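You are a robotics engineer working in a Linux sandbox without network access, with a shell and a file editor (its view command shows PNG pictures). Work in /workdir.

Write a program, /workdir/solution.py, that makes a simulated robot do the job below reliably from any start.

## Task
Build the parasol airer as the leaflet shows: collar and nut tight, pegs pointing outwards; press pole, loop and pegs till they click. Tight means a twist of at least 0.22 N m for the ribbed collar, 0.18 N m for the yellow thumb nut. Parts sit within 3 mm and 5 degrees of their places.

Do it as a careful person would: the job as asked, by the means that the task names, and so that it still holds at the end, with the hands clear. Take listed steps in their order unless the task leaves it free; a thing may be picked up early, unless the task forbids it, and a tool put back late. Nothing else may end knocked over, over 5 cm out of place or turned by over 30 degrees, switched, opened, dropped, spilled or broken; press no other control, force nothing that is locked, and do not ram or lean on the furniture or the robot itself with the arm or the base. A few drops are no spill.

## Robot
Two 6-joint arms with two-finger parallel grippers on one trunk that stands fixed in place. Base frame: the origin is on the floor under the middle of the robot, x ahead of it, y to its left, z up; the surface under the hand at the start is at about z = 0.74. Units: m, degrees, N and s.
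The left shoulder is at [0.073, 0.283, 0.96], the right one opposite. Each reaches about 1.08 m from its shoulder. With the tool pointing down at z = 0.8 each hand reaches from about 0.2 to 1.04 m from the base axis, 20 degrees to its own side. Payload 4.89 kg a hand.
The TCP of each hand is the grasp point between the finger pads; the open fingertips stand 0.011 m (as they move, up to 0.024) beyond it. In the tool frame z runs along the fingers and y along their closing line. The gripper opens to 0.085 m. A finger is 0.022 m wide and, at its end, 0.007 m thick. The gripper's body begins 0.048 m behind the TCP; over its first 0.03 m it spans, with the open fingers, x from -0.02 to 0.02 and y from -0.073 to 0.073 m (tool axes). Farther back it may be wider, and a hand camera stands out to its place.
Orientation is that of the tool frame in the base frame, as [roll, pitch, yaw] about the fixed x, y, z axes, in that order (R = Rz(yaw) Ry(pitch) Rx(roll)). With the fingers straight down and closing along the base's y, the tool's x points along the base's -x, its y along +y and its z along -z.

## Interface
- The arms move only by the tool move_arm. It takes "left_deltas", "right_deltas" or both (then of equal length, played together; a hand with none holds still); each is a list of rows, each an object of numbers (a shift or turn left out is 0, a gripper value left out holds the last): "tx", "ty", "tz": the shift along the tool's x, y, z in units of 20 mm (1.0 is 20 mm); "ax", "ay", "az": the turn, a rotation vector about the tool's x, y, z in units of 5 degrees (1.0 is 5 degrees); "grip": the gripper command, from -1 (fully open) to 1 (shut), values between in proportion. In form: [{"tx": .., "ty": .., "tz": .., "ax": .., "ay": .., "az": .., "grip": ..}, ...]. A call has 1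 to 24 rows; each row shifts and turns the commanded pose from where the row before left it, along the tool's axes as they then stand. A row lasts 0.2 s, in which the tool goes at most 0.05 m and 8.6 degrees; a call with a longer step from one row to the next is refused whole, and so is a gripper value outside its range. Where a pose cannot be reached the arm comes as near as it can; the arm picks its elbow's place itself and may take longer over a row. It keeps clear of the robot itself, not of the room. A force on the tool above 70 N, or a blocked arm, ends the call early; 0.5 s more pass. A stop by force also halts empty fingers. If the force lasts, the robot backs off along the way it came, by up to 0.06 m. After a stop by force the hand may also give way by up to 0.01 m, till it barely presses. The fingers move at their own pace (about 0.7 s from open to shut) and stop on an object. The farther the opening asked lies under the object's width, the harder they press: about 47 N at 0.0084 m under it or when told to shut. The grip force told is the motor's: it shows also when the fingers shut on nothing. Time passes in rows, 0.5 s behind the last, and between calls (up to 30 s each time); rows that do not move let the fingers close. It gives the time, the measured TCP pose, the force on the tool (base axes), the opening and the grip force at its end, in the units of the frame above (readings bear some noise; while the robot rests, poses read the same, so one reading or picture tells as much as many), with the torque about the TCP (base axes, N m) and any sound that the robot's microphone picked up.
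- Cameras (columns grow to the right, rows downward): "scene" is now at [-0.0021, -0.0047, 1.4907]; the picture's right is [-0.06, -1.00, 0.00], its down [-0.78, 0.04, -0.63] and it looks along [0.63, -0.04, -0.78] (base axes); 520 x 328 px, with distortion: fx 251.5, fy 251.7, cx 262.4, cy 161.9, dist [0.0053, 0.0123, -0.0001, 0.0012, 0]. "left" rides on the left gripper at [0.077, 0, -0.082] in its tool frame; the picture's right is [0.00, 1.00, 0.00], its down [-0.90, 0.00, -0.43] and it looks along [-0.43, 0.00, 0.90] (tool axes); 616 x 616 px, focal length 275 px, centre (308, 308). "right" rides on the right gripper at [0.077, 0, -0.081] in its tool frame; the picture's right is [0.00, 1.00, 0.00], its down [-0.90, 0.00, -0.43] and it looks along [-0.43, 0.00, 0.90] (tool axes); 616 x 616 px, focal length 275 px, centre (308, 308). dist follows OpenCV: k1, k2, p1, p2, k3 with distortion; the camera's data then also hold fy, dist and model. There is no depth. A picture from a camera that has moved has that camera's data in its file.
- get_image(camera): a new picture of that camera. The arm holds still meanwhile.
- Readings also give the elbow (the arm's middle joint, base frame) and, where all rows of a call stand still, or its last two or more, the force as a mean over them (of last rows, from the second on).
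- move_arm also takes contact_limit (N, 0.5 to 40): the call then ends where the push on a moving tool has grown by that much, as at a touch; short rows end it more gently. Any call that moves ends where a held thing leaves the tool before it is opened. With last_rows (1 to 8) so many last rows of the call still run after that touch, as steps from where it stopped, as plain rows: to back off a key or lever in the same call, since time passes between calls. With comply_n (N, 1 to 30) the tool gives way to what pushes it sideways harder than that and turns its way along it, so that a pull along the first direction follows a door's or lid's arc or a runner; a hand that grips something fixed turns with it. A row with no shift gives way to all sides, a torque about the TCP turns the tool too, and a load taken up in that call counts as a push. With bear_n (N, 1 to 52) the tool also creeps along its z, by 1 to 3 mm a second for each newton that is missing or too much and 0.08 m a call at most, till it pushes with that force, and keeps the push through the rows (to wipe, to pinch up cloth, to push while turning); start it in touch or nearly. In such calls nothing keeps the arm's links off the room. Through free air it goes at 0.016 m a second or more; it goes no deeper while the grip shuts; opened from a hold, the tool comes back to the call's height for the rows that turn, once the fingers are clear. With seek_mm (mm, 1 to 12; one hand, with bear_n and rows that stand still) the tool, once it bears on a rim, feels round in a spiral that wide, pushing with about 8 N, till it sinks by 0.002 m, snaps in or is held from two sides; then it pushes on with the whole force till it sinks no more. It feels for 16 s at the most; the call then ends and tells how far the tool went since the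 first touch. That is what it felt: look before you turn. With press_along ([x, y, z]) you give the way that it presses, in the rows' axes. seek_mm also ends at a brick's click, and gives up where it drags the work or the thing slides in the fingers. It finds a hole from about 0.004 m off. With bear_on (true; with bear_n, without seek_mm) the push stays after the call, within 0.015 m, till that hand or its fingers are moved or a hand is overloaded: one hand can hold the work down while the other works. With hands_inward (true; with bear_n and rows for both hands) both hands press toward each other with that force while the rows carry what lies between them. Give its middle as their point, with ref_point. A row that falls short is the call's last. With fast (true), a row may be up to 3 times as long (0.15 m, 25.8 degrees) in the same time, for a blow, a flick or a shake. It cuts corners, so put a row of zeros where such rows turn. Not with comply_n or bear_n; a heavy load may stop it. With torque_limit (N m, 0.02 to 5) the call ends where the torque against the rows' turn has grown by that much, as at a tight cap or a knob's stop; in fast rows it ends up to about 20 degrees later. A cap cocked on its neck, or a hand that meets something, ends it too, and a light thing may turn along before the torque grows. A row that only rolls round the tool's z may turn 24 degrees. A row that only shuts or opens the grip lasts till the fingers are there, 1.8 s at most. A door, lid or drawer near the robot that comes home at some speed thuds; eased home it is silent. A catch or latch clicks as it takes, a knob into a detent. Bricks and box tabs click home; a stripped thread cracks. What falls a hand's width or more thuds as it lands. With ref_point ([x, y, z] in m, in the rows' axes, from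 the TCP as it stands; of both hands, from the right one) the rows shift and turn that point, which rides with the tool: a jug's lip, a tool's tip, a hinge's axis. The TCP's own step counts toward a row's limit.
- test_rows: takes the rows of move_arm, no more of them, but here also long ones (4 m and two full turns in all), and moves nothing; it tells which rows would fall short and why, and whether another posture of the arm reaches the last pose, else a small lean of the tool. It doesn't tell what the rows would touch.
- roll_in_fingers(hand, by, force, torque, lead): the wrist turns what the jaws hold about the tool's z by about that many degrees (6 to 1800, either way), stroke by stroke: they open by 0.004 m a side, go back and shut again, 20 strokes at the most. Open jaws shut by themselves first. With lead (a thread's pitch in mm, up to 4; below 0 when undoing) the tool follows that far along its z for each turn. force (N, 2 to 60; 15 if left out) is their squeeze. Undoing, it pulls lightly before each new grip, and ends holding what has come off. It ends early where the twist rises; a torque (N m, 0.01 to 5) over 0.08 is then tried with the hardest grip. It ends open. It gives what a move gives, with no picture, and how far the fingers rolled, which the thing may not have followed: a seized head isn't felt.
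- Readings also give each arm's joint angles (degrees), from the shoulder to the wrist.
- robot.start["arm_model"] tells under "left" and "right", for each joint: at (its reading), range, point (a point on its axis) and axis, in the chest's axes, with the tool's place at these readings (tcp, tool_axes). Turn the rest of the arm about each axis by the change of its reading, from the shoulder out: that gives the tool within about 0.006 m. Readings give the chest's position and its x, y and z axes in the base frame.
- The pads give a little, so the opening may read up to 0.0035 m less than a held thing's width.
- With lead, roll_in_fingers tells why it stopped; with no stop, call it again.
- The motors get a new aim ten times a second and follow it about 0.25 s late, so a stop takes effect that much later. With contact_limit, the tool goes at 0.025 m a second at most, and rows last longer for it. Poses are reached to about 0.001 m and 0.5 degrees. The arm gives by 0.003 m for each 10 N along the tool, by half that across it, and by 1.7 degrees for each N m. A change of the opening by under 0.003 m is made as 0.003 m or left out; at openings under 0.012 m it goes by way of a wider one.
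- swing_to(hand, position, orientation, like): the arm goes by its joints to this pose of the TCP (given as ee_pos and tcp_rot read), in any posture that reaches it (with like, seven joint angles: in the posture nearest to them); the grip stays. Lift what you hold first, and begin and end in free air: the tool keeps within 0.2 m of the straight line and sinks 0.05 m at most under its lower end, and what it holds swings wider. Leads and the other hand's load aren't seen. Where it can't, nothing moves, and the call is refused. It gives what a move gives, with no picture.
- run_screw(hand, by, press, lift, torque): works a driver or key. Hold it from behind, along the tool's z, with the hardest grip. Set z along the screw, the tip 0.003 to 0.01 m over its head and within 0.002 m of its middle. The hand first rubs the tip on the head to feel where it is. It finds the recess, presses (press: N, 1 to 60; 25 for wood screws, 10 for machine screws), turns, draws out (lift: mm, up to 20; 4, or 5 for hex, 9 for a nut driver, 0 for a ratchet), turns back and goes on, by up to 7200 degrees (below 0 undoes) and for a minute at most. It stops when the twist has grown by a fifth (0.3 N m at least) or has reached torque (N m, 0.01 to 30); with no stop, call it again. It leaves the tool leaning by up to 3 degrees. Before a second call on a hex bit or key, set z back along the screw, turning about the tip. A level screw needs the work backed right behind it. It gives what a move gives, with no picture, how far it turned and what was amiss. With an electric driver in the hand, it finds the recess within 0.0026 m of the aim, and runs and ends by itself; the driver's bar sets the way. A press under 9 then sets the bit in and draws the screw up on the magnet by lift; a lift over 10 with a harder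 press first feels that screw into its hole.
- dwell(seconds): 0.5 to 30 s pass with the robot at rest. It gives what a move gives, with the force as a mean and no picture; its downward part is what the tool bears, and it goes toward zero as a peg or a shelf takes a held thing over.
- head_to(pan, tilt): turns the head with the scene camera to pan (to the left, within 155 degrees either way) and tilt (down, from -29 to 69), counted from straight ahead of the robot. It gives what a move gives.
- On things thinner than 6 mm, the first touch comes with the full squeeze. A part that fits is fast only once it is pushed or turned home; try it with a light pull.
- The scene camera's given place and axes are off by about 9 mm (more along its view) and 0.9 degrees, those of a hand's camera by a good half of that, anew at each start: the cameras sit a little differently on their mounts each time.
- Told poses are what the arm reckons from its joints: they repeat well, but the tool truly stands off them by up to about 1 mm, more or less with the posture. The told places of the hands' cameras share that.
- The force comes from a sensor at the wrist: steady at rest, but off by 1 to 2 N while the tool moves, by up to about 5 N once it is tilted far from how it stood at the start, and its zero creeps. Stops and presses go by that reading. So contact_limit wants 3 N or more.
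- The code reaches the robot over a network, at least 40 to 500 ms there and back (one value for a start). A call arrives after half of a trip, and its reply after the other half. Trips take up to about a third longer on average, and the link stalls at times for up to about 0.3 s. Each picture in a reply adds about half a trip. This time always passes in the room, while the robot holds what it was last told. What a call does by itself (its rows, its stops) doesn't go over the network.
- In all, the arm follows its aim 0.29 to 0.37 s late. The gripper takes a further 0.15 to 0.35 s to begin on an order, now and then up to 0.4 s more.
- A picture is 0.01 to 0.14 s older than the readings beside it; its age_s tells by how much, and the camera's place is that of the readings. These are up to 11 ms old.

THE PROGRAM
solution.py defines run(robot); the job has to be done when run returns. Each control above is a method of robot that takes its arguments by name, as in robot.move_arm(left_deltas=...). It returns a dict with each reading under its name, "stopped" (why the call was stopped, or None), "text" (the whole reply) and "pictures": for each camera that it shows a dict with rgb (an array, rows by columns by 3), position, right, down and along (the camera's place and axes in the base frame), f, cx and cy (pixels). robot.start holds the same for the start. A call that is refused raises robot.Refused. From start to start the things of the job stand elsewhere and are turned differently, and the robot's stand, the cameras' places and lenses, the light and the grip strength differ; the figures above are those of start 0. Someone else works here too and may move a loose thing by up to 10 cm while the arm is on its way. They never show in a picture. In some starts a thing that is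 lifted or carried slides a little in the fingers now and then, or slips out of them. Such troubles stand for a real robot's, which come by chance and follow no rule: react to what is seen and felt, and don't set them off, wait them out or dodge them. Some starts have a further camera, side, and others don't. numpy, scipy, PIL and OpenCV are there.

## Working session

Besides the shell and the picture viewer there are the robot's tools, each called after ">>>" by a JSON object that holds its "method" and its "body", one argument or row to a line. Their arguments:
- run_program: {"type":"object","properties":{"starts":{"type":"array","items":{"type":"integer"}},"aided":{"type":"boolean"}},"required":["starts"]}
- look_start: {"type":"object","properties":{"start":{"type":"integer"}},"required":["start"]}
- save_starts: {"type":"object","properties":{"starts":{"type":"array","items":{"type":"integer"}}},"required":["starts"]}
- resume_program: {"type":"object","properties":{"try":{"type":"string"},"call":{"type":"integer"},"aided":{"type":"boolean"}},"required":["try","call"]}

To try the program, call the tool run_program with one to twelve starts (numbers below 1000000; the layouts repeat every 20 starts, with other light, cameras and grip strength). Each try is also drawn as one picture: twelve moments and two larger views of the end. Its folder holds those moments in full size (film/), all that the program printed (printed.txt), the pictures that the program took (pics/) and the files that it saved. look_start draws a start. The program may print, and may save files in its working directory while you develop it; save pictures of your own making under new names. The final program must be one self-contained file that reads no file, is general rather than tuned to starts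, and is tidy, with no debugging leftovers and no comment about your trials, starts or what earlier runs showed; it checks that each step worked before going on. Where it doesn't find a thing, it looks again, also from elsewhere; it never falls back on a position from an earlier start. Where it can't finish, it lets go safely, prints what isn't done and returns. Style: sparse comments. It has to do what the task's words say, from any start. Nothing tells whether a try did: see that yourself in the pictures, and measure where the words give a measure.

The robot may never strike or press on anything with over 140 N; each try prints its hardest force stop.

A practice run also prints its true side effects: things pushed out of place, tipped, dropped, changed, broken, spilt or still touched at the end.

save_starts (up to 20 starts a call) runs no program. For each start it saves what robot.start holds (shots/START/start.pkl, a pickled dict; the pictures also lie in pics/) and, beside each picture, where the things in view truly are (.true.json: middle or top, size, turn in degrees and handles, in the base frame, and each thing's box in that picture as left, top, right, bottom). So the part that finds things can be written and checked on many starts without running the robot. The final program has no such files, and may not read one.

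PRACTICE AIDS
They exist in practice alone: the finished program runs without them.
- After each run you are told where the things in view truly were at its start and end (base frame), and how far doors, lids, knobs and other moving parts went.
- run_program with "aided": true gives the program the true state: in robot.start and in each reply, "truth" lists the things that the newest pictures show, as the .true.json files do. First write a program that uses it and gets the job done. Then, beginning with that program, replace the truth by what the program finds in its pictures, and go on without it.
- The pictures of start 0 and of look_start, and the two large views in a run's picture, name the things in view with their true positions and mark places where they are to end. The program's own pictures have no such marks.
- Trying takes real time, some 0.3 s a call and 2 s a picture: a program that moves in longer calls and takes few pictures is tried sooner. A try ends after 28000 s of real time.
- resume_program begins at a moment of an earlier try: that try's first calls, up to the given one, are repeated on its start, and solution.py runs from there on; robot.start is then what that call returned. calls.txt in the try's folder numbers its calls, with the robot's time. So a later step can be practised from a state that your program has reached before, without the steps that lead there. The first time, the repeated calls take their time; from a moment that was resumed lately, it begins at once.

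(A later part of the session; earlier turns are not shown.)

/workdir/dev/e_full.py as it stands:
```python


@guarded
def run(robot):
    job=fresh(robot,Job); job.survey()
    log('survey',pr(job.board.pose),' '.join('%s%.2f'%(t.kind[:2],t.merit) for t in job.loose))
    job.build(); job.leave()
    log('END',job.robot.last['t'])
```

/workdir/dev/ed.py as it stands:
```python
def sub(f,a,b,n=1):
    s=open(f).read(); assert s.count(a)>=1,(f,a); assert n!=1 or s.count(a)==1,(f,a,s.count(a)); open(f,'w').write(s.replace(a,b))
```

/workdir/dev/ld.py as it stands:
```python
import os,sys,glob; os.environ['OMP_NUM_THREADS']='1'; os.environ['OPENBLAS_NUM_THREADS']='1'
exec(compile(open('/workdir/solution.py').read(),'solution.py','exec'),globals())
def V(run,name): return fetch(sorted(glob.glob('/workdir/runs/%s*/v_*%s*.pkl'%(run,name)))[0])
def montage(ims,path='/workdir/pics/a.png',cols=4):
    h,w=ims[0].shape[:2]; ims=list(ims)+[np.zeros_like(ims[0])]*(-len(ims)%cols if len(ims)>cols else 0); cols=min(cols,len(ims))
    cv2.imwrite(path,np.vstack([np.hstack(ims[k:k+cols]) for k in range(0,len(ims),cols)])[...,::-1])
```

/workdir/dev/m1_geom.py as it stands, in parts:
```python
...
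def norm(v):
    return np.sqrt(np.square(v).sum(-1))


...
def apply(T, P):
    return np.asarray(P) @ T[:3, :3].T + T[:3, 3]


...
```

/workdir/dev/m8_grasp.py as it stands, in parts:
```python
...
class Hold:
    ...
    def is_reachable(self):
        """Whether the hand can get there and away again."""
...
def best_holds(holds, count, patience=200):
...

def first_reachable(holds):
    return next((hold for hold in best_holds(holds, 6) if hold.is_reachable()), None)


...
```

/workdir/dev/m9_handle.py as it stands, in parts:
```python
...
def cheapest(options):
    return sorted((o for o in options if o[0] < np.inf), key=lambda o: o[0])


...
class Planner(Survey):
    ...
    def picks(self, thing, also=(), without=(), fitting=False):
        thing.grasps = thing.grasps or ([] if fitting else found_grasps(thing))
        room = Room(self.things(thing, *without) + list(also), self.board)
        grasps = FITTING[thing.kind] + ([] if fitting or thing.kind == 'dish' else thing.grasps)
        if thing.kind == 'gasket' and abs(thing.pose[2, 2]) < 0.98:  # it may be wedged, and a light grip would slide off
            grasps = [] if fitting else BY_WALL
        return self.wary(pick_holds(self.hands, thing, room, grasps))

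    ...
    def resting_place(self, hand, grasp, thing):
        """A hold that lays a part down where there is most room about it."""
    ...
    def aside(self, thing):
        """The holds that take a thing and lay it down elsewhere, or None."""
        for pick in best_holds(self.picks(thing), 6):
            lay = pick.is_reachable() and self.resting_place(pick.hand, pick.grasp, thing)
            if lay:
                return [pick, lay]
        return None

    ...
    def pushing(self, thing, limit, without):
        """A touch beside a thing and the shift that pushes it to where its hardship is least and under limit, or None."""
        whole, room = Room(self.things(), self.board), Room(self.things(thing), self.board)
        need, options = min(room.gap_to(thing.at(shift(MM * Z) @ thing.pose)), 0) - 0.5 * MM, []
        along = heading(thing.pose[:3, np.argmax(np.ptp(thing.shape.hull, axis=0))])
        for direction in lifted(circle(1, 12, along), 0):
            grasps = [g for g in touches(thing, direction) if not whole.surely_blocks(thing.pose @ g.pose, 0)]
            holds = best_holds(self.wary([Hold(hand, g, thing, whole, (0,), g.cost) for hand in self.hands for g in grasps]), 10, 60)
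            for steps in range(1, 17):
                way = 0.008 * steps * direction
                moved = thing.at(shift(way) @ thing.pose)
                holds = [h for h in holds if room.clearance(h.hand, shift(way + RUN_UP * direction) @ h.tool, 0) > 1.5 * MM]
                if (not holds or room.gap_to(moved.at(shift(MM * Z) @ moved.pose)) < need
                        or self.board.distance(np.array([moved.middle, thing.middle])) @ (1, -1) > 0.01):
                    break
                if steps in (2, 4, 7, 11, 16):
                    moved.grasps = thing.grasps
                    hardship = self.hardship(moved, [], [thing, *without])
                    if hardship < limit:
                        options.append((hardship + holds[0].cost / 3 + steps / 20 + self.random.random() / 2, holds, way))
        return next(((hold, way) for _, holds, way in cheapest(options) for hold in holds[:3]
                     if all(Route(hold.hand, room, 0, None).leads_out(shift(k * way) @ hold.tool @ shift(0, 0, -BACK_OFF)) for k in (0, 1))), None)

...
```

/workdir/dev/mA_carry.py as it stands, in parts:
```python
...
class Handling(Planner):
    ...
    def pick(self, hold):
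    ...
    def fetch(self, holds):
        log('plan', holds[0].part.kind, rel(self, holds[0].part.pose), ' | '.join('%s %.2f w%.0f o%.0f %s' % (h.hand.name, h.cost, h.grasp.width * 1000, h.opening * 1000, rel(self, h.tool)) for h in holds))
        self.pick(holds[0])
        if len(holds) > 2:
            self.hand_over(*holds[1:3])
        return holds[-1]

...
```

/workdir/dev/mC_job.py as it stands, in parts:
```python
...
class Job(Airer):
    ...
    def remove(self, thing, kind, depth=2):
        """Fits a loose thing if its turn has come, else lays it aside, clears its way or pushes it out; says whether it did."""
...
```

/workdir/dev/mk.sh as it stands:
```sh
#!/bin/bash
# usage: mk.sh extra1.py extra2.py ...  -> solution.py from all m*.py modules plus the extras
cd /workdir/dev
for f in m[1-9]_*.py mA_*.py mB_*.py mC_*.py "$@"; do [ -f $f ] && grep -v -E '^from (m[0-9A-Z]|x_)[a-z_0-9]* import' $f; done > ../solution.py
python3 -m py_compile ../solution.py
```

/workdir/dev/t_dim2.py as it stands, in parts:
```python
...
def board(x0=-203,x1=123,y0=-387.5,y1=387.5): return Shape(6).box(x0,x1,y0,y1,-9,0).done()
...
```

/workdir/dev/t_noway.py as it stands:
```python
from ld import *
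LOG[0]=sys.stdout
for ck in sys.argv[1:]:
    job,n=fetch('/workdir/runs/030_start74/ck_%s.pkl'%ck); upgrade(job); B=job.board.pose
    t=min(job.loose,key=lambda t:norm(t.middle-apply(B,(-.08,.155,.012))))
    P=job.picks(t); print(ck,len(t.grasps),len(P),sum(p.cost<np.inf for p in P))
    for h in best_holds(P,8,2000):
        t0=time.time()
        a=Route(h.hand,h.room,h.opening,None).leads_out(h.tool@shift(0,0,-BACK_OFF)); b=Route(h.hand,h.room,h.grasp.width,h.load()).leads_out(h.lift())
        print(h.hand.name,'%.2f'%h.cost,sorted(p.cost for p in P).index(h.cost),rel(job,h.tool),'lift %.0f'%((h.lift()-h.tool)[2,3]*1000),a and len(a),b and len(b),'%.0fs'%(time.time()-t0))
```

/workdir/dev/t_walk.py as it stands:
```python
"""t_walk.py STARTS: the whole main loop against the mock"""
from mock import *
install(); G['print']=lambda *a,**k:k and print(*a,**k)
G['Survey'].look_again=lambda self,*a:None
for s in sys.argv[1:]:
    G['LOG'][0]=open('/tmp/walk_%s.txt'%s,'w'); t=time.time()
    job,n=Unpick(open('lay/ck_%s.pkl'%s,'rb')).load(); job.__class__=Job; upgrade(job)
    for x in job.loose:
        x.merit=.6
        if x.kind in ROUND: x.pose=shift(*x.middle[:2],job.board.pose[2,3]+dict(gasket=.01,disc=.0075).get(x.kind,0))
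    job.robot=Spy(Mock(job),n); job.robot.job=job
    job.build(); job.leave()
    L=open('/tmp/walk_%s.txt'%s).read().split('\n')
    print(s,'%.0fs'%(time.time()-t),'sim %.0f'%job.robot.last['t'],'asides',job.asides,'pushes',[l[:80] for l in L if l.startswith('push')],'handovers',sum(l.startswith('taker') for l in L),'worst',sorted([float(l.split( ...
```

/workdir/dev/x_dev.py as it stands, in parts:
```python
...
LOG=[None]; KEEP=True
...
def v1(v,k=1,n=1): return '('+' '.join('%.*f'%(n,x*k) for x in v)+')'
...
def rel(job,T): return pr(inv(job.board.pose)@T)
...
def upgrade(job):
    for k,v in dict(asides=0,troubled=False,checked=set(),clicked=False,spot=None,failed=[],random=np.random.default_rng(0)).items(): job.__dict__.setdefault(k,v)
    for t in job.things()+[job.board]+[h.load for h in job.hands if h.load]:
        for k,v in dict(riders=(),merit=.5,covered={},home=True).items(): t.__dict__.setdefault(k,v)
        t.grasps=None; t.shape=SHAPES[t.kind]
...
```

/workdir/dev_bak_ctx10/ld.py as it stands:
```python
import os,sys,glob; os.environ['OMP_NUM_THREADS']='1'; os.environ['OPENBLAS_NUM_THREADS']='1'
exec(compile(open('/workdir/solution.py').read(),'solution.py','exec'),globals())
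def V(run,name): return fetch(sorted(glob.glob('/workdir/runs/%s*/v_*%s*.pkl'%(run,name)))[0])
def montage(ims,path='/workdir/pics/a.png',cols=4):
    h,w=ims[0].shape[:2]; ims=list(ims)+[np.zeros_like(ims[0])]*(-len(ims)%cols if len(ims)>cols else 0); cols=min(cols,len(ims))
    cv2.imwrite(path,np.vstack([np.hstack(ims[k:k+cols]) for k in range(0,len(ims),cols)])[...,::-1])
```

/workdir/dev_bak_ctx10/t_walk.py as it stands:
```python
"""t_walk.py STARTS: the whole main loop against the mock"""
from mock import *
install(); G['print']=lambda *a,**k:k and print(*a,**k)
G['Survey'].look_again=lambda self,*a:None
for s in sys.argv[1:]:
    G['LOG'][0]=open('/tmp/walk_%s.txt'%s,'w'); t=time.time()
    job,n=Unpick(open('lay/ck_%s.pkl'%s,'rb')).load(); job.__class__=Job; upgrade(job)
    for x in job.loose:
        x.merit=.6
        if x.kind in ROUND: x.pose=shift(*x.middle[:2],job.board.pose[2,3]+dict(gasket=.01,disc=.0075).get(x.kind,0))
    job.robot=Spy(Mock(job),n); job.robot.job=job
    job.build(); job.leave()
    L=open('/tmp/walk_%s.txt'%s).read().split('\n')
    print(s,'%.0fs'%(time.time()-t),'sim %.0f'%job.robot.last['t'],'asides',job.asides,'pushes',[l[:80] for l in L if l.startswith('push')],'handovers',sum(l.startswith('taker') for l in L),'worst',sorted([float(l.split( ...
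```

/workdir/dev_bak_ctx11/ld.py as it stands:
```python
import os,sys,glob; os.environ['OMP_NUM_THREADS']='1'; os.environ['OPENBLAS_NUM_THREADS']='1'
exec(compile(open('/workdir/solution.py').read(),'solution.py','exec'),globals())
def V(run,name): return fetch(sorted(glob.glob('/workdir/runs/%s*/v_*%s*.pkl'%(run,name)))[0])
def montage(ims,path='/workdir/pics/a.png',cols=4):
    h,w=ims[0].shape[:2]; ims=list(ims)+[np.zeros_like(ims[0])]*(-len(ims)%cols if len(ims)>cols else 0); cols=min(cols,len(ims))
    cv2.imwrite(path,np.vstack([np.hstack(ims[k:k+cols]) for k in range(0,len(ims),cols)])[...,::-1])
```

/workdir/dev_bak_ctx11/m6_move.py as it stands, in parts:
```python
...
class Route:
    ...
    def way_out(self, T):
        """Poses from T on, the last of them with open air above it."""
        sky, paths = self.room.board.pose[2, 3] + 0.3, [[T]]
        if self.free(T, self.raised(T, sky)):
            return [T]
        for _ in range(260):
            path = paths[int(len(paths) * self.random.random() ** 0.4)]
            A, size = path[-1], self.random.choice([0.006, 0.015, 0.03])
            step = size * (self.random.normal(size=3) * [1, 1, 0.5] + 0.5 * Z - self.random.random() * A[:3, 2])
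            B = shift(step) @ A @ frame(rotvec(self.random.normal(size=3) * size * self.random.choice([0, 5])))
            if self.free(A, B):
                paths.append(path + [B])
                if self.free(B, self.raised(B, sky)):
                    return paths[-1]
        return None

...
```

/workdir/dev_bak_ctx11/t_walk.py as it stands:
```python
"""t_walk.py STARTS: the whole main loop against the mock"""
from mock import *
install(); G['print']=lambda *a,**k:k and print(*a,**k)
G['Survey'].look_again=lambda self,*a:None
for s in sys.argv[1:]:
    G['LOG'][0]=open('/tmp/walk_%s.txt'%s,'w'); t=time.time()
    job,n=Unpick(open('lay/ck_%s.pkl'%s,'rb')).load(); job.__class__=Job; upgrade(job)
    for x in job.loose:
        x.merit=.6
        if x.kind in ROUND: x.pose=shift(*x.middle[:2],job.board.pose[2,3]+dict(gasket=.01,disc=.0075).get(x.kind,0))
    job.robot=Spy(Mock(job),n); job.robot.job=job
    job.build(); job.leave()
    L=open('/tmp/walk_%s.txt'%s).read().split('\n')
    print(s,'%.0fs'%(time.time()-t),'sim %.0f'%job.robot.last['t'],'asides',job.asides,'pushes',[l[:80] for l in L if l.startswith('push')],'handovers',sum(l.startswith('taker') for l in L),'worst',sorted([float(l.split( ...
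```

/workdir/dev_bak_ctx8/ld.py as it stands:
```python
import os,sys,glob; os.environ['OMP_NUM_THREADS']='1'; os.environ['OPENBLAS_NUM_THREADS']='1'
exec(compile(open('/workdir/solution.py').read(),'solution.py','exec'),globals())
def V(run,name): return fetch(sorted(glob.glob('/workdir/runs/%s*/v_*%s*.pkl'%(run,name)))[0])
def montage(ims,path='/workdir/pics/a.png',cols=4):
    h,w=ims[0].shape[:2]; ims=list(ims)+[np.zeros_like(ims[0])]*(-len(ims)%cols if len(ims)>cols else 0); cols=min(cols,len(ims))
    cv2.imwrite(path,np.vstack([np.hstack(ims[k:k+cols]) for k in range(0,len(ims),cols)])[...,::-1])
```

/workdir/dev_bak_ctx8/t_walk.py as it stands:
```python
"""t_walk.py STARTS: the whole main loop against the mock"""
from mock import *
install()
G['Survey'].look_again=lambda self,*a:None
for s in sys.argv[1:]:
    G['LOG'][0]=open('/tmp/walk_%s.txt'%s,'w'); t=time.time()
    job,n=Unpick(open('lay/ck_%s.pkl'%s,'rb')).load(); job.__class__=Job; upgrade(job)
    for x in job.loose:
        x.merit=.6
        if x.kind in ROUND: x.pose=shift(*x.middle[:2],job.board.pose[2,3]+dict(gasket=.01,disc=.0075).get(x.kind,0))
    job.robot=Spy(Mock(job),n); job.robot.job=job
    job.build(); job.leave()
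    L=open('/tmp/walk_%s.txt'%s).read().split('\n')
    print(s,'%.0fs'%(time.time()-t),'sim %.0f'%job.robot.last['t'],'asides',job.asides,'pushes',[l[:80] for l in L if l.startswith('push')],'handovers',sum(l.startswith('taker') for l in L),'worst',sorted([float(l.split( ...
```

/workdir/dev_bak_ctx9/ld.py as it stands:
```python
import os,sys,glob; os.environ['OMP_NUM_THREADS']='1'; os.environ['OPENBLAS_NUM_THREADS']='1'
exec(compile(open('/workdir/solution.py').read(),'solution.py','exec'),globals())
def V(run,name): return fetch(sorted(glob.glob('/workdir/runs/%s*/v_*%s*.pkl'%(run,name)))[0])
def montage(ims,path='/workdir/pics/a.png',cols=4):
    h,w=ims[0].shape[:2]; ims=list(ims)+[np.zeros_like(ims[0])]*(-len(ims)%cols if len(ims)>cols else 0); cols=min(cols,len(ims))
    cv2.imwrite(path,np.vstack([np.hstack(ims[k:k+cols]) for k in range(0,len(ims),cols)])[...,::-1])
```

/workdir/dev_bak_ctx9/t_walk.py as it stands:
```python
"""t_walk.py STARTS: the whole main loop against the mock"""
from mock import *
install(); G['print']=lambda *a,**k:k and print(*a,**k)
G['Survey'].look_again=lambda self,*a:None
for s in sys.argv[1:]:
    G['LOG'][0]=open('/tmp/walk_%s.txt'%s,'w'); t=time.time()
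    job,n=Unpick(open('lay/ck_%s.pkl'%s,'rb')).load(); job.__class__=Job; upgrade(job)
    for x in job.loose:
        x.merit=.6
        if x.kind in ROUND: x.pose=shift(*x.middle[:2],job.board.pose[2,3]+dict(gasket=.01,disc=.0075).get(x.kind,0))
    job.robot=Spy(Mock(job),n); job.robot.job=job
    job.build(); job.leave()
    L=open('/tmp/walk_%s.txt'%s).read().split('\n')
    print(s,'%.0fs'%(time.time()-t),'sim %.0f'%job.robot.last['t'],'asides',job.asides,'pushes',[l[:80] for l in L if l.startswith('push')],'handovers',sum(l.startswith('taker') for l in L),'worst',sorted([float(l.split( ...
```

View /workdir/pics/a.png

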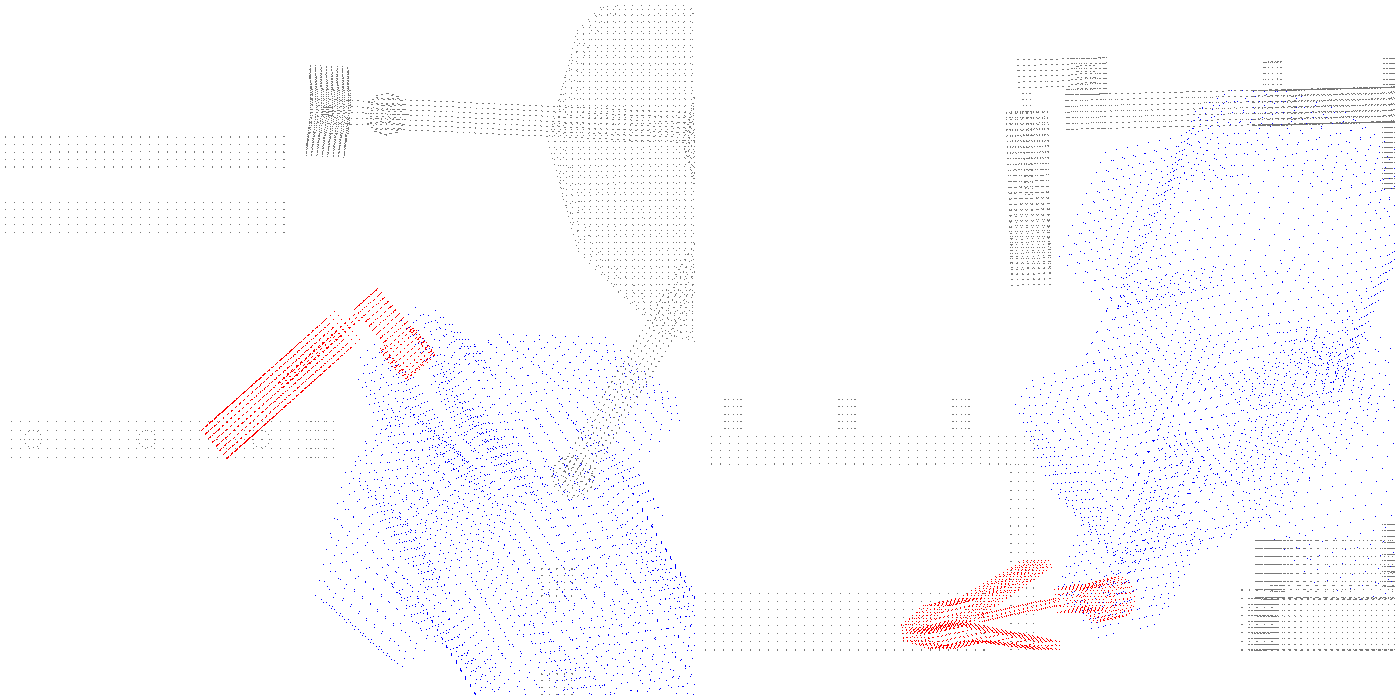

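```bash
cd /workdir/dev && cp ../dev_bak_ctx11/m6_move.py m6_move.py && python3 - <<'E'
from ed import sub
sub('m6_move.py', '''        for _ in range(260):
            path = paths[int(len(paths) * self.random.random() ** 0.4)]
''', '''        for k in range(500):
            path = paths[int(len(paths) * self.random.random() ** 0.4)]
            if k % 2:  # every other step starts from the end that lies nearest to some far point
                far = T[:3, 3] + 0.08 * self.random.normal(size=3)
                path = min(paths, key=lambda p: norm(p[-1][:3, 3] - far))
''')
E
./mk.sh x_dev.py e_full.py; timeout 500 python3 t_noway.py 398 600 2>&1 | cut -c1-200
```

```text
398 2754 232 217
right 3.49 0 (-77.8 118.1 30.9) (163.9 -53.9 54.0) lift 28 4 13 1s
right 3.50 1 (-78.8 116.6 28.5) (163.9 -53.9 54.0) lift 32 3 None 1s
right 3.53 2 (-77.1 117.8 27.1) (163.9 -53.9 54.0) lift 32 4 None 1s
right 3.62 3 (-79.5 116.9 32.4) (163.9 -53.9 54.0) lift 28 3 None 2s
right 3.68 4 (-76.1 119.2 29.5) (163.9 -53.9 54.0) lift 0 4 None 2s
right 3.79 5 (-80.5 115.5 29.9) (163.9 -53.9 54.0) lift 32 3 None 2s
right 4.14 6 (-78.5 118.3 34.8) (163.9 -53.9 54.0) lift 28 4 None 1s
right 4.23 7 (-76.8 119.5 33.4) (163.9 -53.9 54.0) lift 4 4 None 2s
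600 2754 266 250
right 1.49 0 (-83.5 112.6 31.8) (-168.0 39.4 -130.6) lift 0 3 None 2s
left 1.53 1 (-83.5 112.6 31.8) (-168.0 39.4 -130.6) lift 0 3 None 2s
right 1.71 2 (-81.8 113.6 29.6) (-168.0 39.4 -130.6) lift 0 5 None 2s
left 1.74 3 (-81.8 113.6 29.6) (-168.0 39.4 -130.6) lift 0 5 None 2s
right 1.79 4 (-84.9 111.8 33.7) (-168.0 39.4 -130.6) lift 4 3 None 2s
left 1.83 5 (-84.9 111.8 33.7) (-168.0 39.4 -130.6) lift 4 3 None 2s
right 1.88 6 (-82.0 114.4 33.7) (-168.0 39.4 -130.6) lift 0 5 None 2s
left 1.91 7 (-82.0 114.4 33.7) (-168.0 39.4 -130.6) lift 0 5 None 2s
```

```bash
cd /workdir/dev && cp ../dev_bak_ctx11/m6_move.py m6_move.py && python3 - <<'E'
from ed import sub
sub('m9_handle.py', '''                        options.append((hardship + holds[0].cost / 3 + steps / 20 + self.random.random() / 2, holds, way))
        return next(((hold, way) for _, holds, way in cheapest(options) for hold in holds[:3]
''', '''                        options.append([hardship + holds[0].cost / 3 + steps / 20 + self.random.random() / 2, holds, way, moved])
        for option in cheapest(options)[:8]:
            if first_reachable(self.picks(option[3], [], [thing, *without])):
                option[0] -= 5
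        return next(((hold, way) for _, holds, way, _ in cheapest(options) for hold in holds[:3]
''')
E
./mk.sh x_dev.py e_full.py; ls ../runs/030_start74/ck_*.pkl | sed 's/.*ck_//;s/.pkl//' | tr '\n' ' '; grep -n -E "push|TROUBLE" ../runs/030_start74/log.txt | cut -c1-170
```

```text
018 035 050 059 075 091 111 128 146 162 178 194 210 239 244 260 282 312 345 381 398 415 432 468 500 533 568 600 612 622 633 643 653 663 674 706 741 799 483:push peg (-77.1 210.7 16.1) (81.2 0.7 32.2) (3.2 -87.9 0.0) left (-75.5 295.2 29.1) (180.0 -20.0 -177.7)
505:push peg (-65.9 133.0 15.5) (80.6 -1.1 41.0) (-12.1 -10.4 0.0) left (-46.3 182.1 26.7) (180.0 -0.0 175.8)
526:push peg (-74.8 124.9 16.1) (80.7 -0.3 42.4) (10.7 -11.9 0.0) left (-134.8 186.6 29.4) (180.0 20.0 177.3)
731:TROUBLE Trouble('there is no way to take the peg') 
743:TROUBLE Trouble('there is no way to take the peg') 
753:TROUBLE Trouble('there is no way to take the peg') 
764:TROUBLE Trouble('there is no way to take the peg') 
774:TROUBLE Trouble('there is no way to take the peg') 
784:TROUBLE Trouble('there is no way to take the peg') 
794:TROUBLE Trouble('there is no way to take the peg') 
805:TROUBLE Trouble('there is no way to take the peg') 
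```

```bash
cd /workdir/dev && cat > t_nw3.py <<'E'
from ld import *
LOG[0]=sys.stdout
for ck in sys.argv[1:]:
    job,n=fetch('/workdir/runs/030_start74/ck_%s.pkl'%ck); upgrade(job); B=job.board.pose
    t=min(job.loose,key=lambda t:norm(t.middle-apply(B,(-.08,.155,.012))))
    P=job.picks(t); G=best_holds(P,300,3000); print(ck,len(P),len(G))
    kinds={}
    for h in G: kinds.setdefault((h.hand.name,tuple(np.round(h.tool[:3,:3].ravel(),1))),[]).append(h)
    for k,hs in kinds.items():
        c=[h.cost for h in hs]
        print(k[0],len(hs),'%.2f'%c[0],rel(job,hs[0].tool),[int(h.is_reachable()) for h in hs[:6]])
    t0=time.time(); p=job.pushing(t,np.inf,job.loose); print('push',p and (rel(job,p[0].tool),v1(p[1],1000)),'%.0fs'%(time.time()-t0))
E
timeout 550 python3 t_nw3.py 600 2>&1 | cut -c1-200
```

```text
600 266 69
right 12 1.49 (-83.5 112.6 31.8) (-168.0 39.4 -130.6) [0, 0, 0, 0, 0, 0]
left 12 1.53 (-83.5 112.6 31.8) (-168.0 39.4 -130.6) [0, 0, 0, 0, 0, 0]
right 12 2.45 (-83.5 112.6 31.8) (168.0 -39.4 49.4) [0, 0, 0, 0, 0, 0]
right 14 2.75 (-82.6 112.6 28.2) (164.2 -54.0 54.6) [0, 0, 0, 1, 1, 0]
right 5 3.20 (-87.0 115.7 34.7) (-151.9 36.5 -120.7) [0, 0, 0, 0, 0]
left 5 3.22 (-87.0 115.7 34.7) (-151.9 36.5 -120.7) [0, 0, 0, 0, 0]
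right 5 3.87 (-87.0 115.7 34.7) (151.9 -36.5 59.3) [1, 1, 0, 1, 1]
right 4 4.40 (-86.6 114.3 31.0) (144.5 -49.3 70.1) [1, 0, 1, 0]
push None 1s
```

```bash
cd /workdir/dev && python3 - <<'E'
from ed import sub
sub('m8_grasp.py', '''def first_reachable(holds):
    return next((hold for hold in best_holds(holds, 6) if hold.is_reachable()), None)
''', '''def reachable(holds, tries=14):
    """Yields the best holds that can be reached; those like one that can't fall behind."""
    holds = list(holds)
    for _ in range(tries):
        best = best_holds(holds, 1)
        if not best:
            return
        holds.remove(best[0])
        if best[0].is_reachable():
            yield best[0]
        for hold in holds:
            hold.cost += 0.8 * (np.abs(hold.tool - best[0].tool).max() < 0.03)


def first_reachable(holds):
    return next(reachable(holds, 8), None)
''')
sub('m9_handle.py', '''        for pick in best_holds(self.picks(thing), 6):
            lay = pick.is_reachable() and self.resting_place(pick.hand, pick.grasp, thing)
''', '''        for pick in itertools.islice(reachable(self.picks(thing)), 5):
            lay = self.resting_place(pick.hand, pick.grasp, thing)
''')
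E
./mk.sh x_dev.py e_full.py; cat > t_nw3.py <<'E'
from ld import *
LOG[0]=sys.stdout
for ck in sys.argv[1:]:
    job,n=fetch('/workdir/runs/030_start74/ck_%s.pkl'%ck); upgrade(job); B=job.board.pose
    t=min(job.loose,key=lambda t:norm(t.middle-apply(B,(-.08,.155,.012))))
    t0=time.time(); a=job.aside(t); print(ck,a and [(h.hand.name,'%.2f'%h.cost,rel(job,h.tool)) for h in a],'%.0fs'%(time.time()-t0))
E
timeout 550 python3 t_nw3.py 398 600 612 622 633 2>&1 | cut -c1-200; grep -n -B3 -A3 "TROUBLE" ../runs/030_start79/log.txt | cut -c1-200 | head -60
```

```text
398 [('right', '3.49', '(-77.8 118.1 30.9) (163.9 -53.9 54.0)'), ('right', '-0.34', '(-33.2 -218.1 33.6) (164.1 -52.9 -137.1)')] 2s
600 [('right', '3.87', '(-87.0 115.7 34.7) (151.9 -36.5 59.3)'), ('right', '-0.35', '(-86.1 -259.7 36.6) (151.6 -36.3 77.9)')] 8s
612 [('right', '3.21', '(-87.1 115.7 34.7) (-151.7 36.5 -120.5)'), ('right', '-0.20', '(-182.2 216.8 36.8) (-151.9 35.7 -162.3)')] 6s
622 [('right', '3.20', '(-87.0 115.7 34.8) (-151.5 36.4 -120.5)'), ('right', '-0.21', '(-182.0 216.9 36.9) (-152.1 35.2 -162.5)')] 6s
633 [('right', '2.41', '(-82.3 114.3 34.1) (167.7 -39.3 49.6)'), ('right', '-0.19', '(-179.3 212.5 35.9) (167.9 -38.2 7.7)')] 3s
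11-#20 t41 n1  R p(29.9 -260.4 228.1) e(-0.0 0.8 0.1) 0.2 F(0 0 0) M(-0.07 0.06 0.04) g20.1/0 
12-#21 t44 n10  R p(36.9 -217.0 80.8) e(-0.1 0.5 0.5) 0.2 F(1 0 0) M(-0.03 0.10 0.01) g20.1/0 
13-pre dish (-0.5 -0.6 0.0) (-0.1 -0.0 0.0) 0.03 246
14:TROUBLE Trouble('the dish is not where it was') 
15-== checkpoint 022 call 22
16-#23 t45 n4  R p(89.4 -281.0 153.3) e(-0.0 0.2 0.4) 0.3 F(-0 0 -0) M(-0.02 0.01 0.01) g20.1/0 
17-#24 t47 n1  R p(89.4 -280.8 153.3) e(-0.0 0.4 0.4) 0.3 F(0 0 -0) M(-0.01 0.06 0.00) g85.2/0 
--
383-height -0.8 (-8.3 7.1)
384-height -0.8 (-8.3 7.1)
385-#320 t708 n7  R p(-43.8 30.0 226.6) e(0.1 -0.1 -0.1) 0.0 F(1 -1 -0) M(0.17 0.18 -0.05) g9.9/47 
386:TROUBLE Trouble('the arm does not go onto its place') 
387-== checkpoint 320 call 320
388-#321 t714 n23  R p(-36.8 -260.1 71.0) e(0.1 -0.0 -0.1) 0.2 F(2 -1 1) M(0.15 0.27 -0.06) g9.9/47 
389-#322 t716 n8 contact_limit=5 R p(-37.0 -260.1 38.5) e(-0.1 -0.0 0.4) 0.2 F(1 -1 1) M(0.19 0.18 -0.06) g9.9/47 
```

```bash
cd /workdir/dev && sed -n 362,386p ../runs/030_start79/log.txt | cut -c1-220; cat mB_build.py
```

```text
#305 t677 n2 bear_n=10 press_along=[-0.02  0.    1.  ] seek_mm=4 R p(-43.9 28.7 198.1) e(-7.1 3.0 -10.2) 3.7 F(1 -1 1) M(0.13 0.18 -0.03) g9.9/47 the right tool went since the first touch: [-0.0073, 0.0029, -0.0101] | ro
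#306 t678 swing_to position=[ 0.69 -0.01  0.94] like=[  23.4   37.5    0.    69.2  108.2   92.5 -127.6] orientation=[179.7  -2.9 -29.1] R p(-43.9 28.6 198.1) e(-7.1 2.9 -10.2) 3.7 F(1 -1 2) M(0.16 0.20 -0.04) g9.9/47 
height -0.5 (-7.7 6.3)
height -0.5 (-7.7 6.3)
height -0.5 (-7.7 6.3)
#307 t680 n7  R p(-43.8 28.5 227.0) e(0.1 -0.1 0.4) 0.0 F(1 -0 -0) M(0.05 0.16 -0.04) g9.9/47 
#308 t681 n3  R p(-64.8 41.9 237.6) e(-0.4 0.1 0.2) 0.1 F(1 -1 -0) M(0.16 0.20 -0.02) g9.9/47 
#310 t683 n3  R p(-37.0 24.2 227.7) e(-2.1 1.2 0.3) 0.4 F(-6 2 2) M(0.02 0.21 -0.10) g9.9/47 
#311 t684 swing_to position=[ 0.7  -0.02  0.97] like=[  22.2   37.5    0.    64.4  102.1   90.5 -125.4] orientation=[179.96  -0.85 -32.52] R p(-37.0 24.1 227.7) e(-2.1 1.1 0.3) 0.4 F(-6 2 3) M(0.02 0.23 -0.09) g9.9/46 
held arm (0.0 0.0 0.1) (0.0 -0.4 -0.0) 0.55 102
goal (0.3 0.0 0.5) (-0.0 0.0 -0.4) 0.52 237
#313 t687 n3  R p(-36.2 24.9 224.0) e(-1.7 1.6 1.5) 0.5 F(-4 3 3) M(0.04 0.19 -0.03) g9.9/46 
#314 t689 n13 contact_limit=7 R p(-36.0 25.2 208.8) e(-1.5 1.9 14.3) 0.5 F(-1 2 2) M(0.14 0.32 -0.01) g9.9/47 row 9 (right hand): TOUCH
#315 t690 swing_to position=[ 0.7  -0.02  0.96] like=[  22.3   38.1    0.    66.3  105.    90.6 -125. ] orientation=[-179.8   -0.8  -32.8] R p(-36.0 25.4 208.7) e(-1.5 2.1 14.2) 0.3 F(1 0 1) M(0.09 0.32 -0.02) g9.9/47 
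height 9.2 (-1.5 2.2)
#316 t691 n3 bear_n=10 press_along=[-0.01  0.    1.  ] R p(-36.0 25.7 208.4) e(0.0 0.5 -0.4) 0.7 F(-0 -1 10) M(-0.04 0.10 -0.05) g9.9/46 
#317 t692 swing_to position=[ 0.7  -0.02  0.96] like=[  22.5   38.     0.    66.7  105.7   91.1 -124.5] orientation=[-179.8   -1.5  -33. ] R p(-36.1 25.7 208.4) e(-0.1 0.5 -0.4) 0.7 F(1 -0 2) M(0.07 0.25 -0.01) g9.9/47 
height 9.1 (-1.4 2.4)
#318 t705 n2 bear_n=10 press_along=[-0.03  0.    1.  ] seek_mm=5 R p(-44.0 30.2 197.8) e(-8.0 4.5 -10.6) 2.8 F(1 -1 2) M(0.12 0.13 -0.02) g9.9/47 the right tool went since the first touch: [-0.0078, 0.0043, -0.0103] | ro
#319 t706 swing_to position=[ 0.69 -0.01  0.94] like=[  23.5   37.6    0.    69.1  108.3   92.6 -125.8] orientation=[179.8  -3.1 -30.7] R p(-43.9 30.1 197.9) e(-7.9 4.4 -10.5) 2.8 F(1 -1 1) M(0.13 0.17 -0.03) g9.9/47 
height -0.8 (-8.3 7.1)
height -0.8 (-8.3 7.1)
height -0.8 (-8.3 7.1)
#320 t708 n7  R p(-43.8 30.0 226.6) e(0.1 -0.1 -0.1) 0.0 F(1 -1 -0) M(0.17 0.18 -0.05) g9.9/47 
TROUBLE Trouble('the arm does not go onto its place') 
from mA_carry import *


# ---------------------------------------------------------------- putting the airer together

def up(mm):
    return shift(0, 0, mm * MM)


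class Joint:
    """How a part goes onto its host: its seat and the turns that are alike; the heights over the seat (mm) at which it
    is surely on, first meets the host, and is held to look; and the spot on the host to look at, with its radius."""

    def __init__(self, host, seat, step, on, lead, hover, mark, near):
        self.host, self.seat, self.step, self.on, self.lead, self.hover = host, seat, step, on, lead, hover
        self.mark, self.near = np.array(mark) * MM, near * MM


JOINTS = dict(
    dish=Joint('foot', up(17.5), 15, 6, 30, 45, (0, 0, 47), 80),
    gasket=Joint('foot', up(21.3), 15, 26, 26, 40, (0, 0, 47), 30),
    collar=Joint('foot', up(26), 15, 11, 21, 35, (0, 0, 47), 30),
    pole=Joint('foot', up(17.5) @ turn(Z, 30), 60, 6, 30, 44, (0, 0, 47), 23),
    hub=Joint('pole', up(136.3), 60, 5, 24, 78, (0, 0, 165), 50),
    arm=Joint('hub', up(22.2) @ shift(0.01925, 0, 0), 60, 7, 17, 28, (0, 0, 22), 40),
    disc=Joint('pole', up(171), 15, 6, 35, 45, (0, 0, 185), 42),
    nut=Joint('pole', up(180.2), 15, 12, 26, 36, (0, 0, 190), 33),
    loop=Joint('pole', up(197.6), 60, 4.5, 8.5, 22, (0, 0, 195), 33),
    peg=Joint('arm', up(11.5) @ shift(0.108, 0, 0), 360, 7.5, 9.5, 22, (108, 0, 12), 35))
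CLICKS = dict(pole=(0, 0, 0.2055), loop=(0, 0, 0.0468), peg=(0.002, 0, 0.012))  # where to press each
THREADS = dict(collar=(2, 0.38), nut=(1.25, 0.32))  # pitch in mm, twist in N m
THREAD_START = 6.2  # mm over the seat


class Place(Thing):
    """A part as it is to sit on its host."""

    def __init__(self, kind, pose, host):
        super().__init__(kind, pose)
        self.host, self.hover, self.cost = host, JOINTS[kind].hover * MM, 0.0


class Airer(Handling):
    def fitted(self, *kinds):
        return [t for t in self.built if t.kind in kinds]

    def places(self, kind):
        """The free places for a kind of part; those that would overhang the racks cost most."""
        joint = JOINTS[kind]
        places = [Place(kind, host.pose @ turn(Z, spin) @ joint.seat, host) for host in self.fitted(joint.host) for spin in range(0, 360, joint.step)]
        for place in places:
            place.cost = 5 * (place.middle - self.built[0].middle) @ (-0.4, 1, 0) + 0.7 if KIT[kind] > 1 else 0
        return [place for place in places if all(norm(t.middle - place.middle) > 0.03 for t in self.fitted(kind))]

    def hover(self, hold, seat):
        """Holds the part over its seat on the host and looks at both; returns the place as it is seen."""
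        hand, host, joint = hold.hand, hold.part.host, JOINTS[hold.part.kind]
        self.make_room(hand, hold.tool)
        over, mark = up(joint.hover) @ host.pose @ seat @ inv(hand.load.pose), apply(host.pose, joint.mark)
        room, views = self.room(hand), []
        peeks = (up(10) @ shift(unit(over[:3, :3] @ way * (1, 1, 0)) * 0.035) @ over for way in (-X, Y, -Y))
        for pose in [T for T in peeks if Route(hand, room, hand.gap, hand.load).gaps(T).min() > 0.006][:1]:
            self.travel(hand, pose, room=room)
            views.append(self.snap(hand))
        self.travel(hand, over, room=room)
        self.spot = mark
        held, view = self.see_load(hand, views)
        views.append(view)
        for view in views:
            view.blockers += hand.held(view.pose @ inv(hand.mount))
        group = [host] if held.kind == 'peg' else [t for t in self.built if t.kind not in ('arm', 'peg')]
        turns = 0.2, 0.2, dict(pole=8, hub=2.5, arm=2.5, peg=2.5).get(held.kind, 0.1)
        seen = best_fit(views, host.carrying(group), slack((1.5, 1.5, 0.5), turns), self.things(*group), mark, near=joint.near)
        for mm in (4, 8):
            if seen.support < 0.55:
                wide = slack((mm, mm, 0.5), turns)
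                seen = clearly_better(best_fit(views, host.carrying(group), wide, self.things(*group), mark, near=joint.near, searches=3), seen)
        log('goal', difference(host.pose, seen.pose, self.board.pose, mark), '%.2f %.0f' % (seen.support, seen.seen))
        if seen.support < (0.36 if held.kind == 'peg' else 0.25):
            self.checked.discard('nut')
            raise Trouble(f'the {host.kind} is not where it was')
        move = np.r_[apply(seen.pose, joint.mark) - mark, log_rot(seen.pose @ inv(host.pose))] * (1, 1, 0, 0, 0, 1)
        self.move_built(displaced(move, mark), group if held.kind == 'peg' else self.built)
        draw(self, 'hover_' + held.kind, views[0], [t for t in group if norm(t.middle - mark) < 0.1], box=(*views[0].project(mark), 90))
        return host.pose @ seat

    def height(self, hand, goal):
        return (hand.held()[0].pose[2, 3] - goal[2, 3]) / MM

    def drift(self, hand, goal):
        return (hand.held()[0].pose - goal)[:3, 3] * (1, 1, 0)

    def strays(self, hand, goal):
        return norm(self.drift(hand, goal)) > 0.005

    def lower(self, hand, goal):
        """Lowers the part onto its place until it bears on something."""
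        T, joint = goal @ inv(hand.load.pose), JOINTS[hand.load.kind]
        self.line(hand, up(joint.hover - 5) @ T, step=0.01)
        heights = [joint.hover - 5]
        while heights[-1] > -5:
            heights.append(heights[-1] - (2 if heights[-1] < joint.lead + 3 else 4))
        self.play({hand: [up(z) @ T for z in heights[1:]]}, contact_limit=7)

    def bear(self, hand, poses, **options):
        self.play({hand: poses}, bear_n=10, press_along=(-hand.aim[2, :3]).tolist(), **options)

    def press(self, hand, seat, stall=48, most=48):
        """Pushes straight down, harder step by step, until there is a click; seat is the tool's height there, and the
        push ends at the stall force while the tool is well above it."""
        start, free = hand.aim, hand.force[2]
        for depth in range(3, 39, 3):
            height = hand.pose[2, 3] - seat
            if self.clicked or hand.force[2] - free > (stall if height > 0.0045 else most) or height < -0.007:
                break
            if self.play({hand: [up(1.5 - depth) @ start, up(-depth) @ start]})['stopped']:
                break
        self.rest(hand)

    def is_on(self, hand, goal):
        log('height %.1f' % self.height(hand, goal), v1(self.drift(hand, goal)[:2], 1000))
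        return self.clicked or (self.height(hand, goal) < JOINTS[hand.load.kind].on and not self.strays(hand, goal))

    def feel_on(self, hand, goal, reach):
        """Feels for the place with a part that bears on its rim."""
        kind = hand.load.kind
        self.bear(hand, [hand.aim] * 3)
        if not self.is_on(hand, goal):
            self.bear(hand, [hand.aim] * 2, seek_mm=reach)
        if kind in ('pole', 'hub', 'arm') and not self.is_on(hand, goal) and not self.strays(hand, goal):
            self.bear(hand, [about(turn(Z, a), goal[:3, 3]) @ hand.aim for a in (2, 4, 6, 3, 0, -2, -4, -6, -3, 0)])
        if self.is_on(hand, goal) and kind not in CLICKS:
            self.line(hand, up(-3 - max(self.height(hand, goal), 0)) @ hand.aim, step=0.002, contact_limit=7)

    def press_peg(self, hand, goal, reach, stall):
        """Finds the pin with a peg and presses it on; says whether it is down on it."""
        if not self.clicked and (not self.is_on(hand, goal) or reach > 3):
            before = self.height(hand, goal)
            self.bear(hand, [hand.aim] * 2, seek_mm=reach)
            stall = 30 if self.height(hand, goal) < before - 2 else stall
            if not self.clicked and self.height(hand, goal) < 2.5 and self.strays(hand, goal):
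                return False
        self.press(hand, (goal @ inv(hand.load.pose))[2, 3], stall, 36)
        if self.clicked:
            return True
        held, _ = self.see_load(hand, doubt=2)
        return self.height(hand, goal) < 3 and angle(held.pose[:3, 2], Z) < 8

    def start_gasket(self, hand, goal):
        """Sets the lightly held gasket on the boss; if it catches on the rim it tips, and is moved to its high side."""
        T, before = goal @ inv(hand.load.pose), hand.held()[0].pose[:3, 2]
        self.line(hand, up(30) @ T, step=0.004)
        for height in (23.5, 21.5, 19.5):
            self.line(hand, up(height) @ T, step=0.002)
            axis = self.see_load(hand, doubt=2)[0].pose[:3, 2]
            lean = (axis - before) * (1, 1, 0)
            log('gasket leans', v1(lean, 57.3))
            if angle(axis, Z) > 14:
                self.line(hand, up(55) @ T, step=0.004)
                self.see_load(hand, doubt=2)
                raise Trouble('the gasket does not go onto its place')
            if norm(lean) > 0.06:
                T, before = shift(-1.2 * MM * unit(lean)) @ T, axis
                self.line(hand, up(height) @ T, step=0.001)
        return goal

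    def insert(self, hold):
        """Brings the held part onto its place, feeling for it if need be; returns its pose there."""
        hand, kind = hold.hand, hold.part.kind
        seat, self.clicked = inv(hold.part.host.pose) @ hold.part.pose, False
        for reach, stall in ((2.5, 17), (4, 23), (5, 30)):
            goal = self.hover(hold, seat)
            if kind == 'gasket':
                return self.start_gasket(hand, goal)
            self.lower(hand, goal)
            if kind != 'peg' and not self.is_on(hand, goal):
                self.feel_on(hand, goal, reach)
            if kind in ('pole', 'loop') and self.is_on(hand, goal):
                self.press(hand, (goal @ inv(hand.load.pose))[2, 3], stall)
                if not self.clicked:
                    self.see_load(hand, doubt=2)
            if self.press_peg(hand, goal, reach, stall) if kind == 'peg' else self.is_on(hand, goal):
                dragged = shift(self.drift(hand, goal) * self.strays(hand, goal))
                self.move_built(dragged, self.built)
                return dragged @ up(THREAD_START if kind in THREADS else 0) @ goal
            self.line(hand, up(JOINTS[kind].hover - self.height(hand, goal)) @ hand.pose, step=0.008)
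        raise Trouble(f'the {kind} does not go onto its place')

    def count_in(self, thing, clicked):
        thing.home = clicked if thing.kind in CLICKS else thing.kind not in ('gasket', *THREADS)
        self.built.append(thing)

    def add(self, holds):
        hold = self.fetch(holds)
        with self.trying(hold) as hand:
            thing = Thing(hold.part.kind, self.insert(hold))
        self.count_in(thing, self.clicked)
        self.back_off(hand, hold.opening)
        if not self.clicked and thing.kind != 'gasket' and not self.sits(thing, [self.snap(hand)]):
            self.confirm(thing)

    def confirm(self, thing):
        if not self.sits(thing, self.views_of(thing.middle, CLOSE_VIEWS, 0.2, 3)):
            self.built.remove(thing)
            self.spot = thing.middle
            raise Trouble(f'the {thing.kind} did not stay in its place')

    def sits(self, thing, views):
        """Whether the views show a part where it was put; a peg may have swung aside with its arm."""
        play = 3 if thing.kind == 'peg' else 1
        turns = (1, 2.5, 2) if thing.kind == 'arm' else (1, 1, dict(nut=12, hub=3).get(thing.kind, 1))
        seen = best_fit(views, thing, slack((play, play, 1), turns, thing.pose), self.things(thing), thing.pose[:3, 3])
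        log('after', thing.kind, difference(thing.pose, seen.pose, thing.pose, thing.pose[:3, 3]), '%.2f %.0f' % (seen.support, seen.seen))
        draw(self, 'after_' + thing.kind, views[0], [seen]) if views else None
        return seen.support > 0.35 and norm((seen.pose - thing.pose)[:3, 3] / (play, play, 1)) < 0.004 and angle(seen.pose[:3, 2], Z) < 7

    def reach(self, thing, grasps, plays):
        """Brings open fingers about a part of the airer."""
        room, self.spot = Room(self.things(thing), self.board), thing.middle
        holds = [Hold(hand, g, thing, room, plays, g.cost + 2 * norm(hand.pose[:3, 3] - thing.middle)) for hand in self.hands for g in grasps]
        for hold in best_holds(self.wary(holds), 1):
            with self.trying(hold) as hand:
                self.come_to(hold)
                self.approach(hand, hold.tool)
            return hold
        raise Trouble(f'the {thing.kind} is out of reach')

    def send_home(self, thing):
        self.spot = thing.middle
        if thing.kind == 'gasket':
            self.push_gasket(thing)
        elif thing.kind in THREADS:
            self.tighten(thing)
        else:
            self.push_top(thing)
        thing.home = True

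    def push_gasket(self, gasket):
        """Slides the gasket down the foot's boss with the fingertips, across it and across again."""
        hand, gap = self.right, 0.046
        for yaw in (90, 0):
            T = pointing_down(gasket.pose[:3, 3] + (4.7 * MM + fingertip(gap)) * Z, yaw)
            self.make_room(hand, T)
            self.travel(hand, up(45) @ T, gap)
            self.line(hand, up(-18) @ T, step=0.003, contact_limit=35)
            height = (hand.pose[2, 3] - T[2, 3]) / MM
            log('gasket at %.1f' % height)
            self.line(hand, up(45) @ T, step=0.012)
            if abs(height) > 3:
                self.built.remove(gasket)
                raise Trouble('the gasket does not lie on the dish')
        if not self.sits(gasket, [self.snap(hand)]):
            self.confirm(gasket)

    def push_top(self, thing):
        """Presses a part that has not clicked yet with shut fingertips."""
        hold = self.reach(thing, pinches([np.array(CLICKS[thing.kind]) / MM + 5 * Z], Y, 0, (0,), spins=range(0, 180, 45)), (0,))
        self.clicked = False
        self.press(hold.hand, hold.tool[2, 3] - 0.005)
        self.back_off(hold.hand)
        if not self.clicked:
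            self.confirm(thing)
            print(f'The {thing.kind} sits in its place and was pressed hard, but no click was heard.')

    def tighten(self, thing):
        pitch, twist = THREADS[thing.kind]
        joint, width = JOINTS[thing.kind], FITTING[thing.kind][0].width
        seat = (self.fitted(joint.host)[0].pose @ joint.seat)[2, 3]
        hold = self.reach(thing, across(width / MM, 2 * thing.shape.middle[2] / MM, (2.5,), 30), (14, 10))
        hand = hold.hand

        def roll(degrees, torque):
            reply = self.call('roll_in_fingers', hand=hand.name, by=degrees, lead=pitch * np.sign(degrees), torque=torque, force=20)
            self.rest(hand)
            turns = np.sign(degrees) * abs(float(re.search(r'fingers rolled: (\S+)', reply['text'])[1])) / 360
            thing.pose[2, 3] = max(thing.pose[2, 3] - turns * pitch * MM, seat)
            return 'stopped' in reply['text']
        snug = any(roll(1500, 0.07) for _ in range(6))
        if snug and thing.pose[2, 3] > seat + 0.003:  # too early: the thread may be crossed
            roll(-400, 0.5)
            snug = any(roll(1500, 0.07) for _ in range(6))
        tight = snug and self.wring(hand, twist, width, hold.opening)
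        log('tight', tight, '%.1f' % ((thing.pose[2, 3] - seat) / MM))
        self.back_off(hand, hold.opening)
        if not tight:
            self.confirm(thing)
            raise Trouble(f'the {thing.kind} is not tight')
        early, thing.pose[2, 3] = thing.pose[2, 3] > seat + 0.003, seat
        if early:
            self.confirm(thing)

    def wring(self, hand, twist, width, opening):
        """Turns on in small steps until the wrist feels the twist; says whether it did."""
        for _ in range(4):
            self.line(hand, hand.aim @ turn(Z, min(hand.arm.solve(hand.aim)['roll'] - 20, 0)))
            free = hand.moment[2]
            self.grip(hand, 0)
            if abs(hand.gap - width) > 0.006:
                break
            while hand.arm.solve(hand.aim)['roll'] > -150:
                felt = hand.moment[2] - free
                log('twist %.2f' % felt)
                if felt > twist:
                    return True
                self.play({hand: [hand.aim @ turn(Z, np.clip((twist - felt) / 0.08, 1.5, 4))]})
            self.grip(hand, opening)
        return False

    def see_arms(self):
        """Measures how the arms stand; returns by how many degrees each one that is there is off its place."""
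        hub, arms = self.fitted('hub')[0], self.fitted('arm')
        views, errors = self.views_of(apply(hub.pose, 0.03 * Z), ((-60, 12), (60, 12), (0, 12), *CLOSE_VIEWS), 0.2, 2), {}
        if len(views) < 2:
            raise Trouble('the arms cannot be seen')
        top = self.fitted('arm', 'peg')
        star = best_fit(views, hub.carrying(top), slack((1, 1, 0.1), (0.01, 0.01, 6)), self.things(hub, *top), limit=80)
        log('star', difference(hub.pose, star.pose, self.board.pose, hub.middle), '%.2f' % star.support)
        self.move_built(star.pose @ inv(hub.pose), self.built if apart(star.pose, hub.pose)[1] > 7 else top)
        for arm in arms:
            pegs = [t for t in self.fitted('peg') if norm(t.pose[:3, 3] - apply(arm.pose, 0.108 * X)) < 0.03]
            seen = best_fit(views, arm, slack((0.5, 0.8, 0.4), (0.1, 0.4 if self.fitted('nut') else 2, 3), arm.pose), self.things(arm, *pegs), arm.pose[:3, 3])
            if seen.support > 0.3:
                self.move_built(seen.pose @ inv(arm.pose), [arm, *pegs])
                errors[arm] = wrap(heading(apply(inv(hub.pose), arm.middle)), 60), wrap(heading(hub.pose[:3, :3].T @ arm.pose[:3, 0]), 60)
            log('arm', rel(self, arm.pose), '%.2f' % seen.support, np.array(errors.get(arm, 0)))
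        draw(self, 'arms', views[0], arms)
        return errors

    def straighten_arms(self):
        """Sets right the arms that the nut has dragged round, by closing the fingers lightly where each should stand."""
        hub = self.fitted('hub')[0]
        for _ in range(3):
            crooked = [arm for arm, (off, skew) in self.see_arms().items() if abs(off) > 1.7 or abs(skew) > 3]
            for arm in crooked:
                spin = 60 * np.round(heading(apply(inv(hub.pose), arm.middle)) / 60)
                pegs = [t for t in self.fitted('peg') if norm(t.pose[:3, 3] - apply(arm.pose, 0.108 * X)) < 0.03]
                self.move_built(hub.pose @ turn(Z, spin) @ JOINTS['arm'].seat @ inv(arm.pose), [arm, *pegs])
                hand = self.reach(arm, pinches([(80, 0, 5.75)], Y, 10, (4,), TILTS), (40, 30)).hand
                place = hand.aim
                self.grip(hand, 0.0105)
                for _ in range(4):
                    lag = (place - hand.pose)[:3, 3] * (1, 1, 0)
                    if norm(lag) > 0.6 * MM:
                        self.play({hand: [shift(0.8 * lag) @ hand.aim] * 2})
                self.rest(hand)
                self.back_off(hand, 0.03)
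            if not crooked:
                return
```

```bash
cd /workdir/dev && (timeout 400 python3 t_walk.py 14 15 > /tmp/w1.txt 2>&1 & timeout 400 python3 t_walk.py 13 12 > /tmp/w2.txt 2>&1; wait); tail -n 12 /tmp/w1.txt /tmp/w2.txt | cut -c1-200
```

```text
==> /tmp/w1.txt <==
14 10s sim 56 asides 0 pushes [] handovers 0 worst [0.3, 0.59] ["the gasket does not lie on the dish') ", "no gasket is to be seen') ", "no gasket is to be seen') ", "no gasket is to be seen') "]
15 12s sim 56 asides 0 pushes [] handovers 0 worst [0.3, 0.59] ["the gasket does not lie on the dish') ", "no gasket is to be seen') ", "no gasket is to be seen') ", "no gasket is to be seen') "]

==> /tmp/w2.txt <==
13 12s sim 56 asides 0 pushes [] handovers 0 worst [0.3, 0.59] ["the gasket does not lie on the dish') ", "no gasket is to be seen') ", "no gasket is to be seen') ", "no gasket is to be seen') "]
12 12s sim 56 asides 0 pushes [] handovers 0 worst [0.3, 0.59] ["the gasket does not lie on the dish') ", "no gasket is to be seen') ", "no gasket is to be seen') ", "no gasket is to be seen') "]
```

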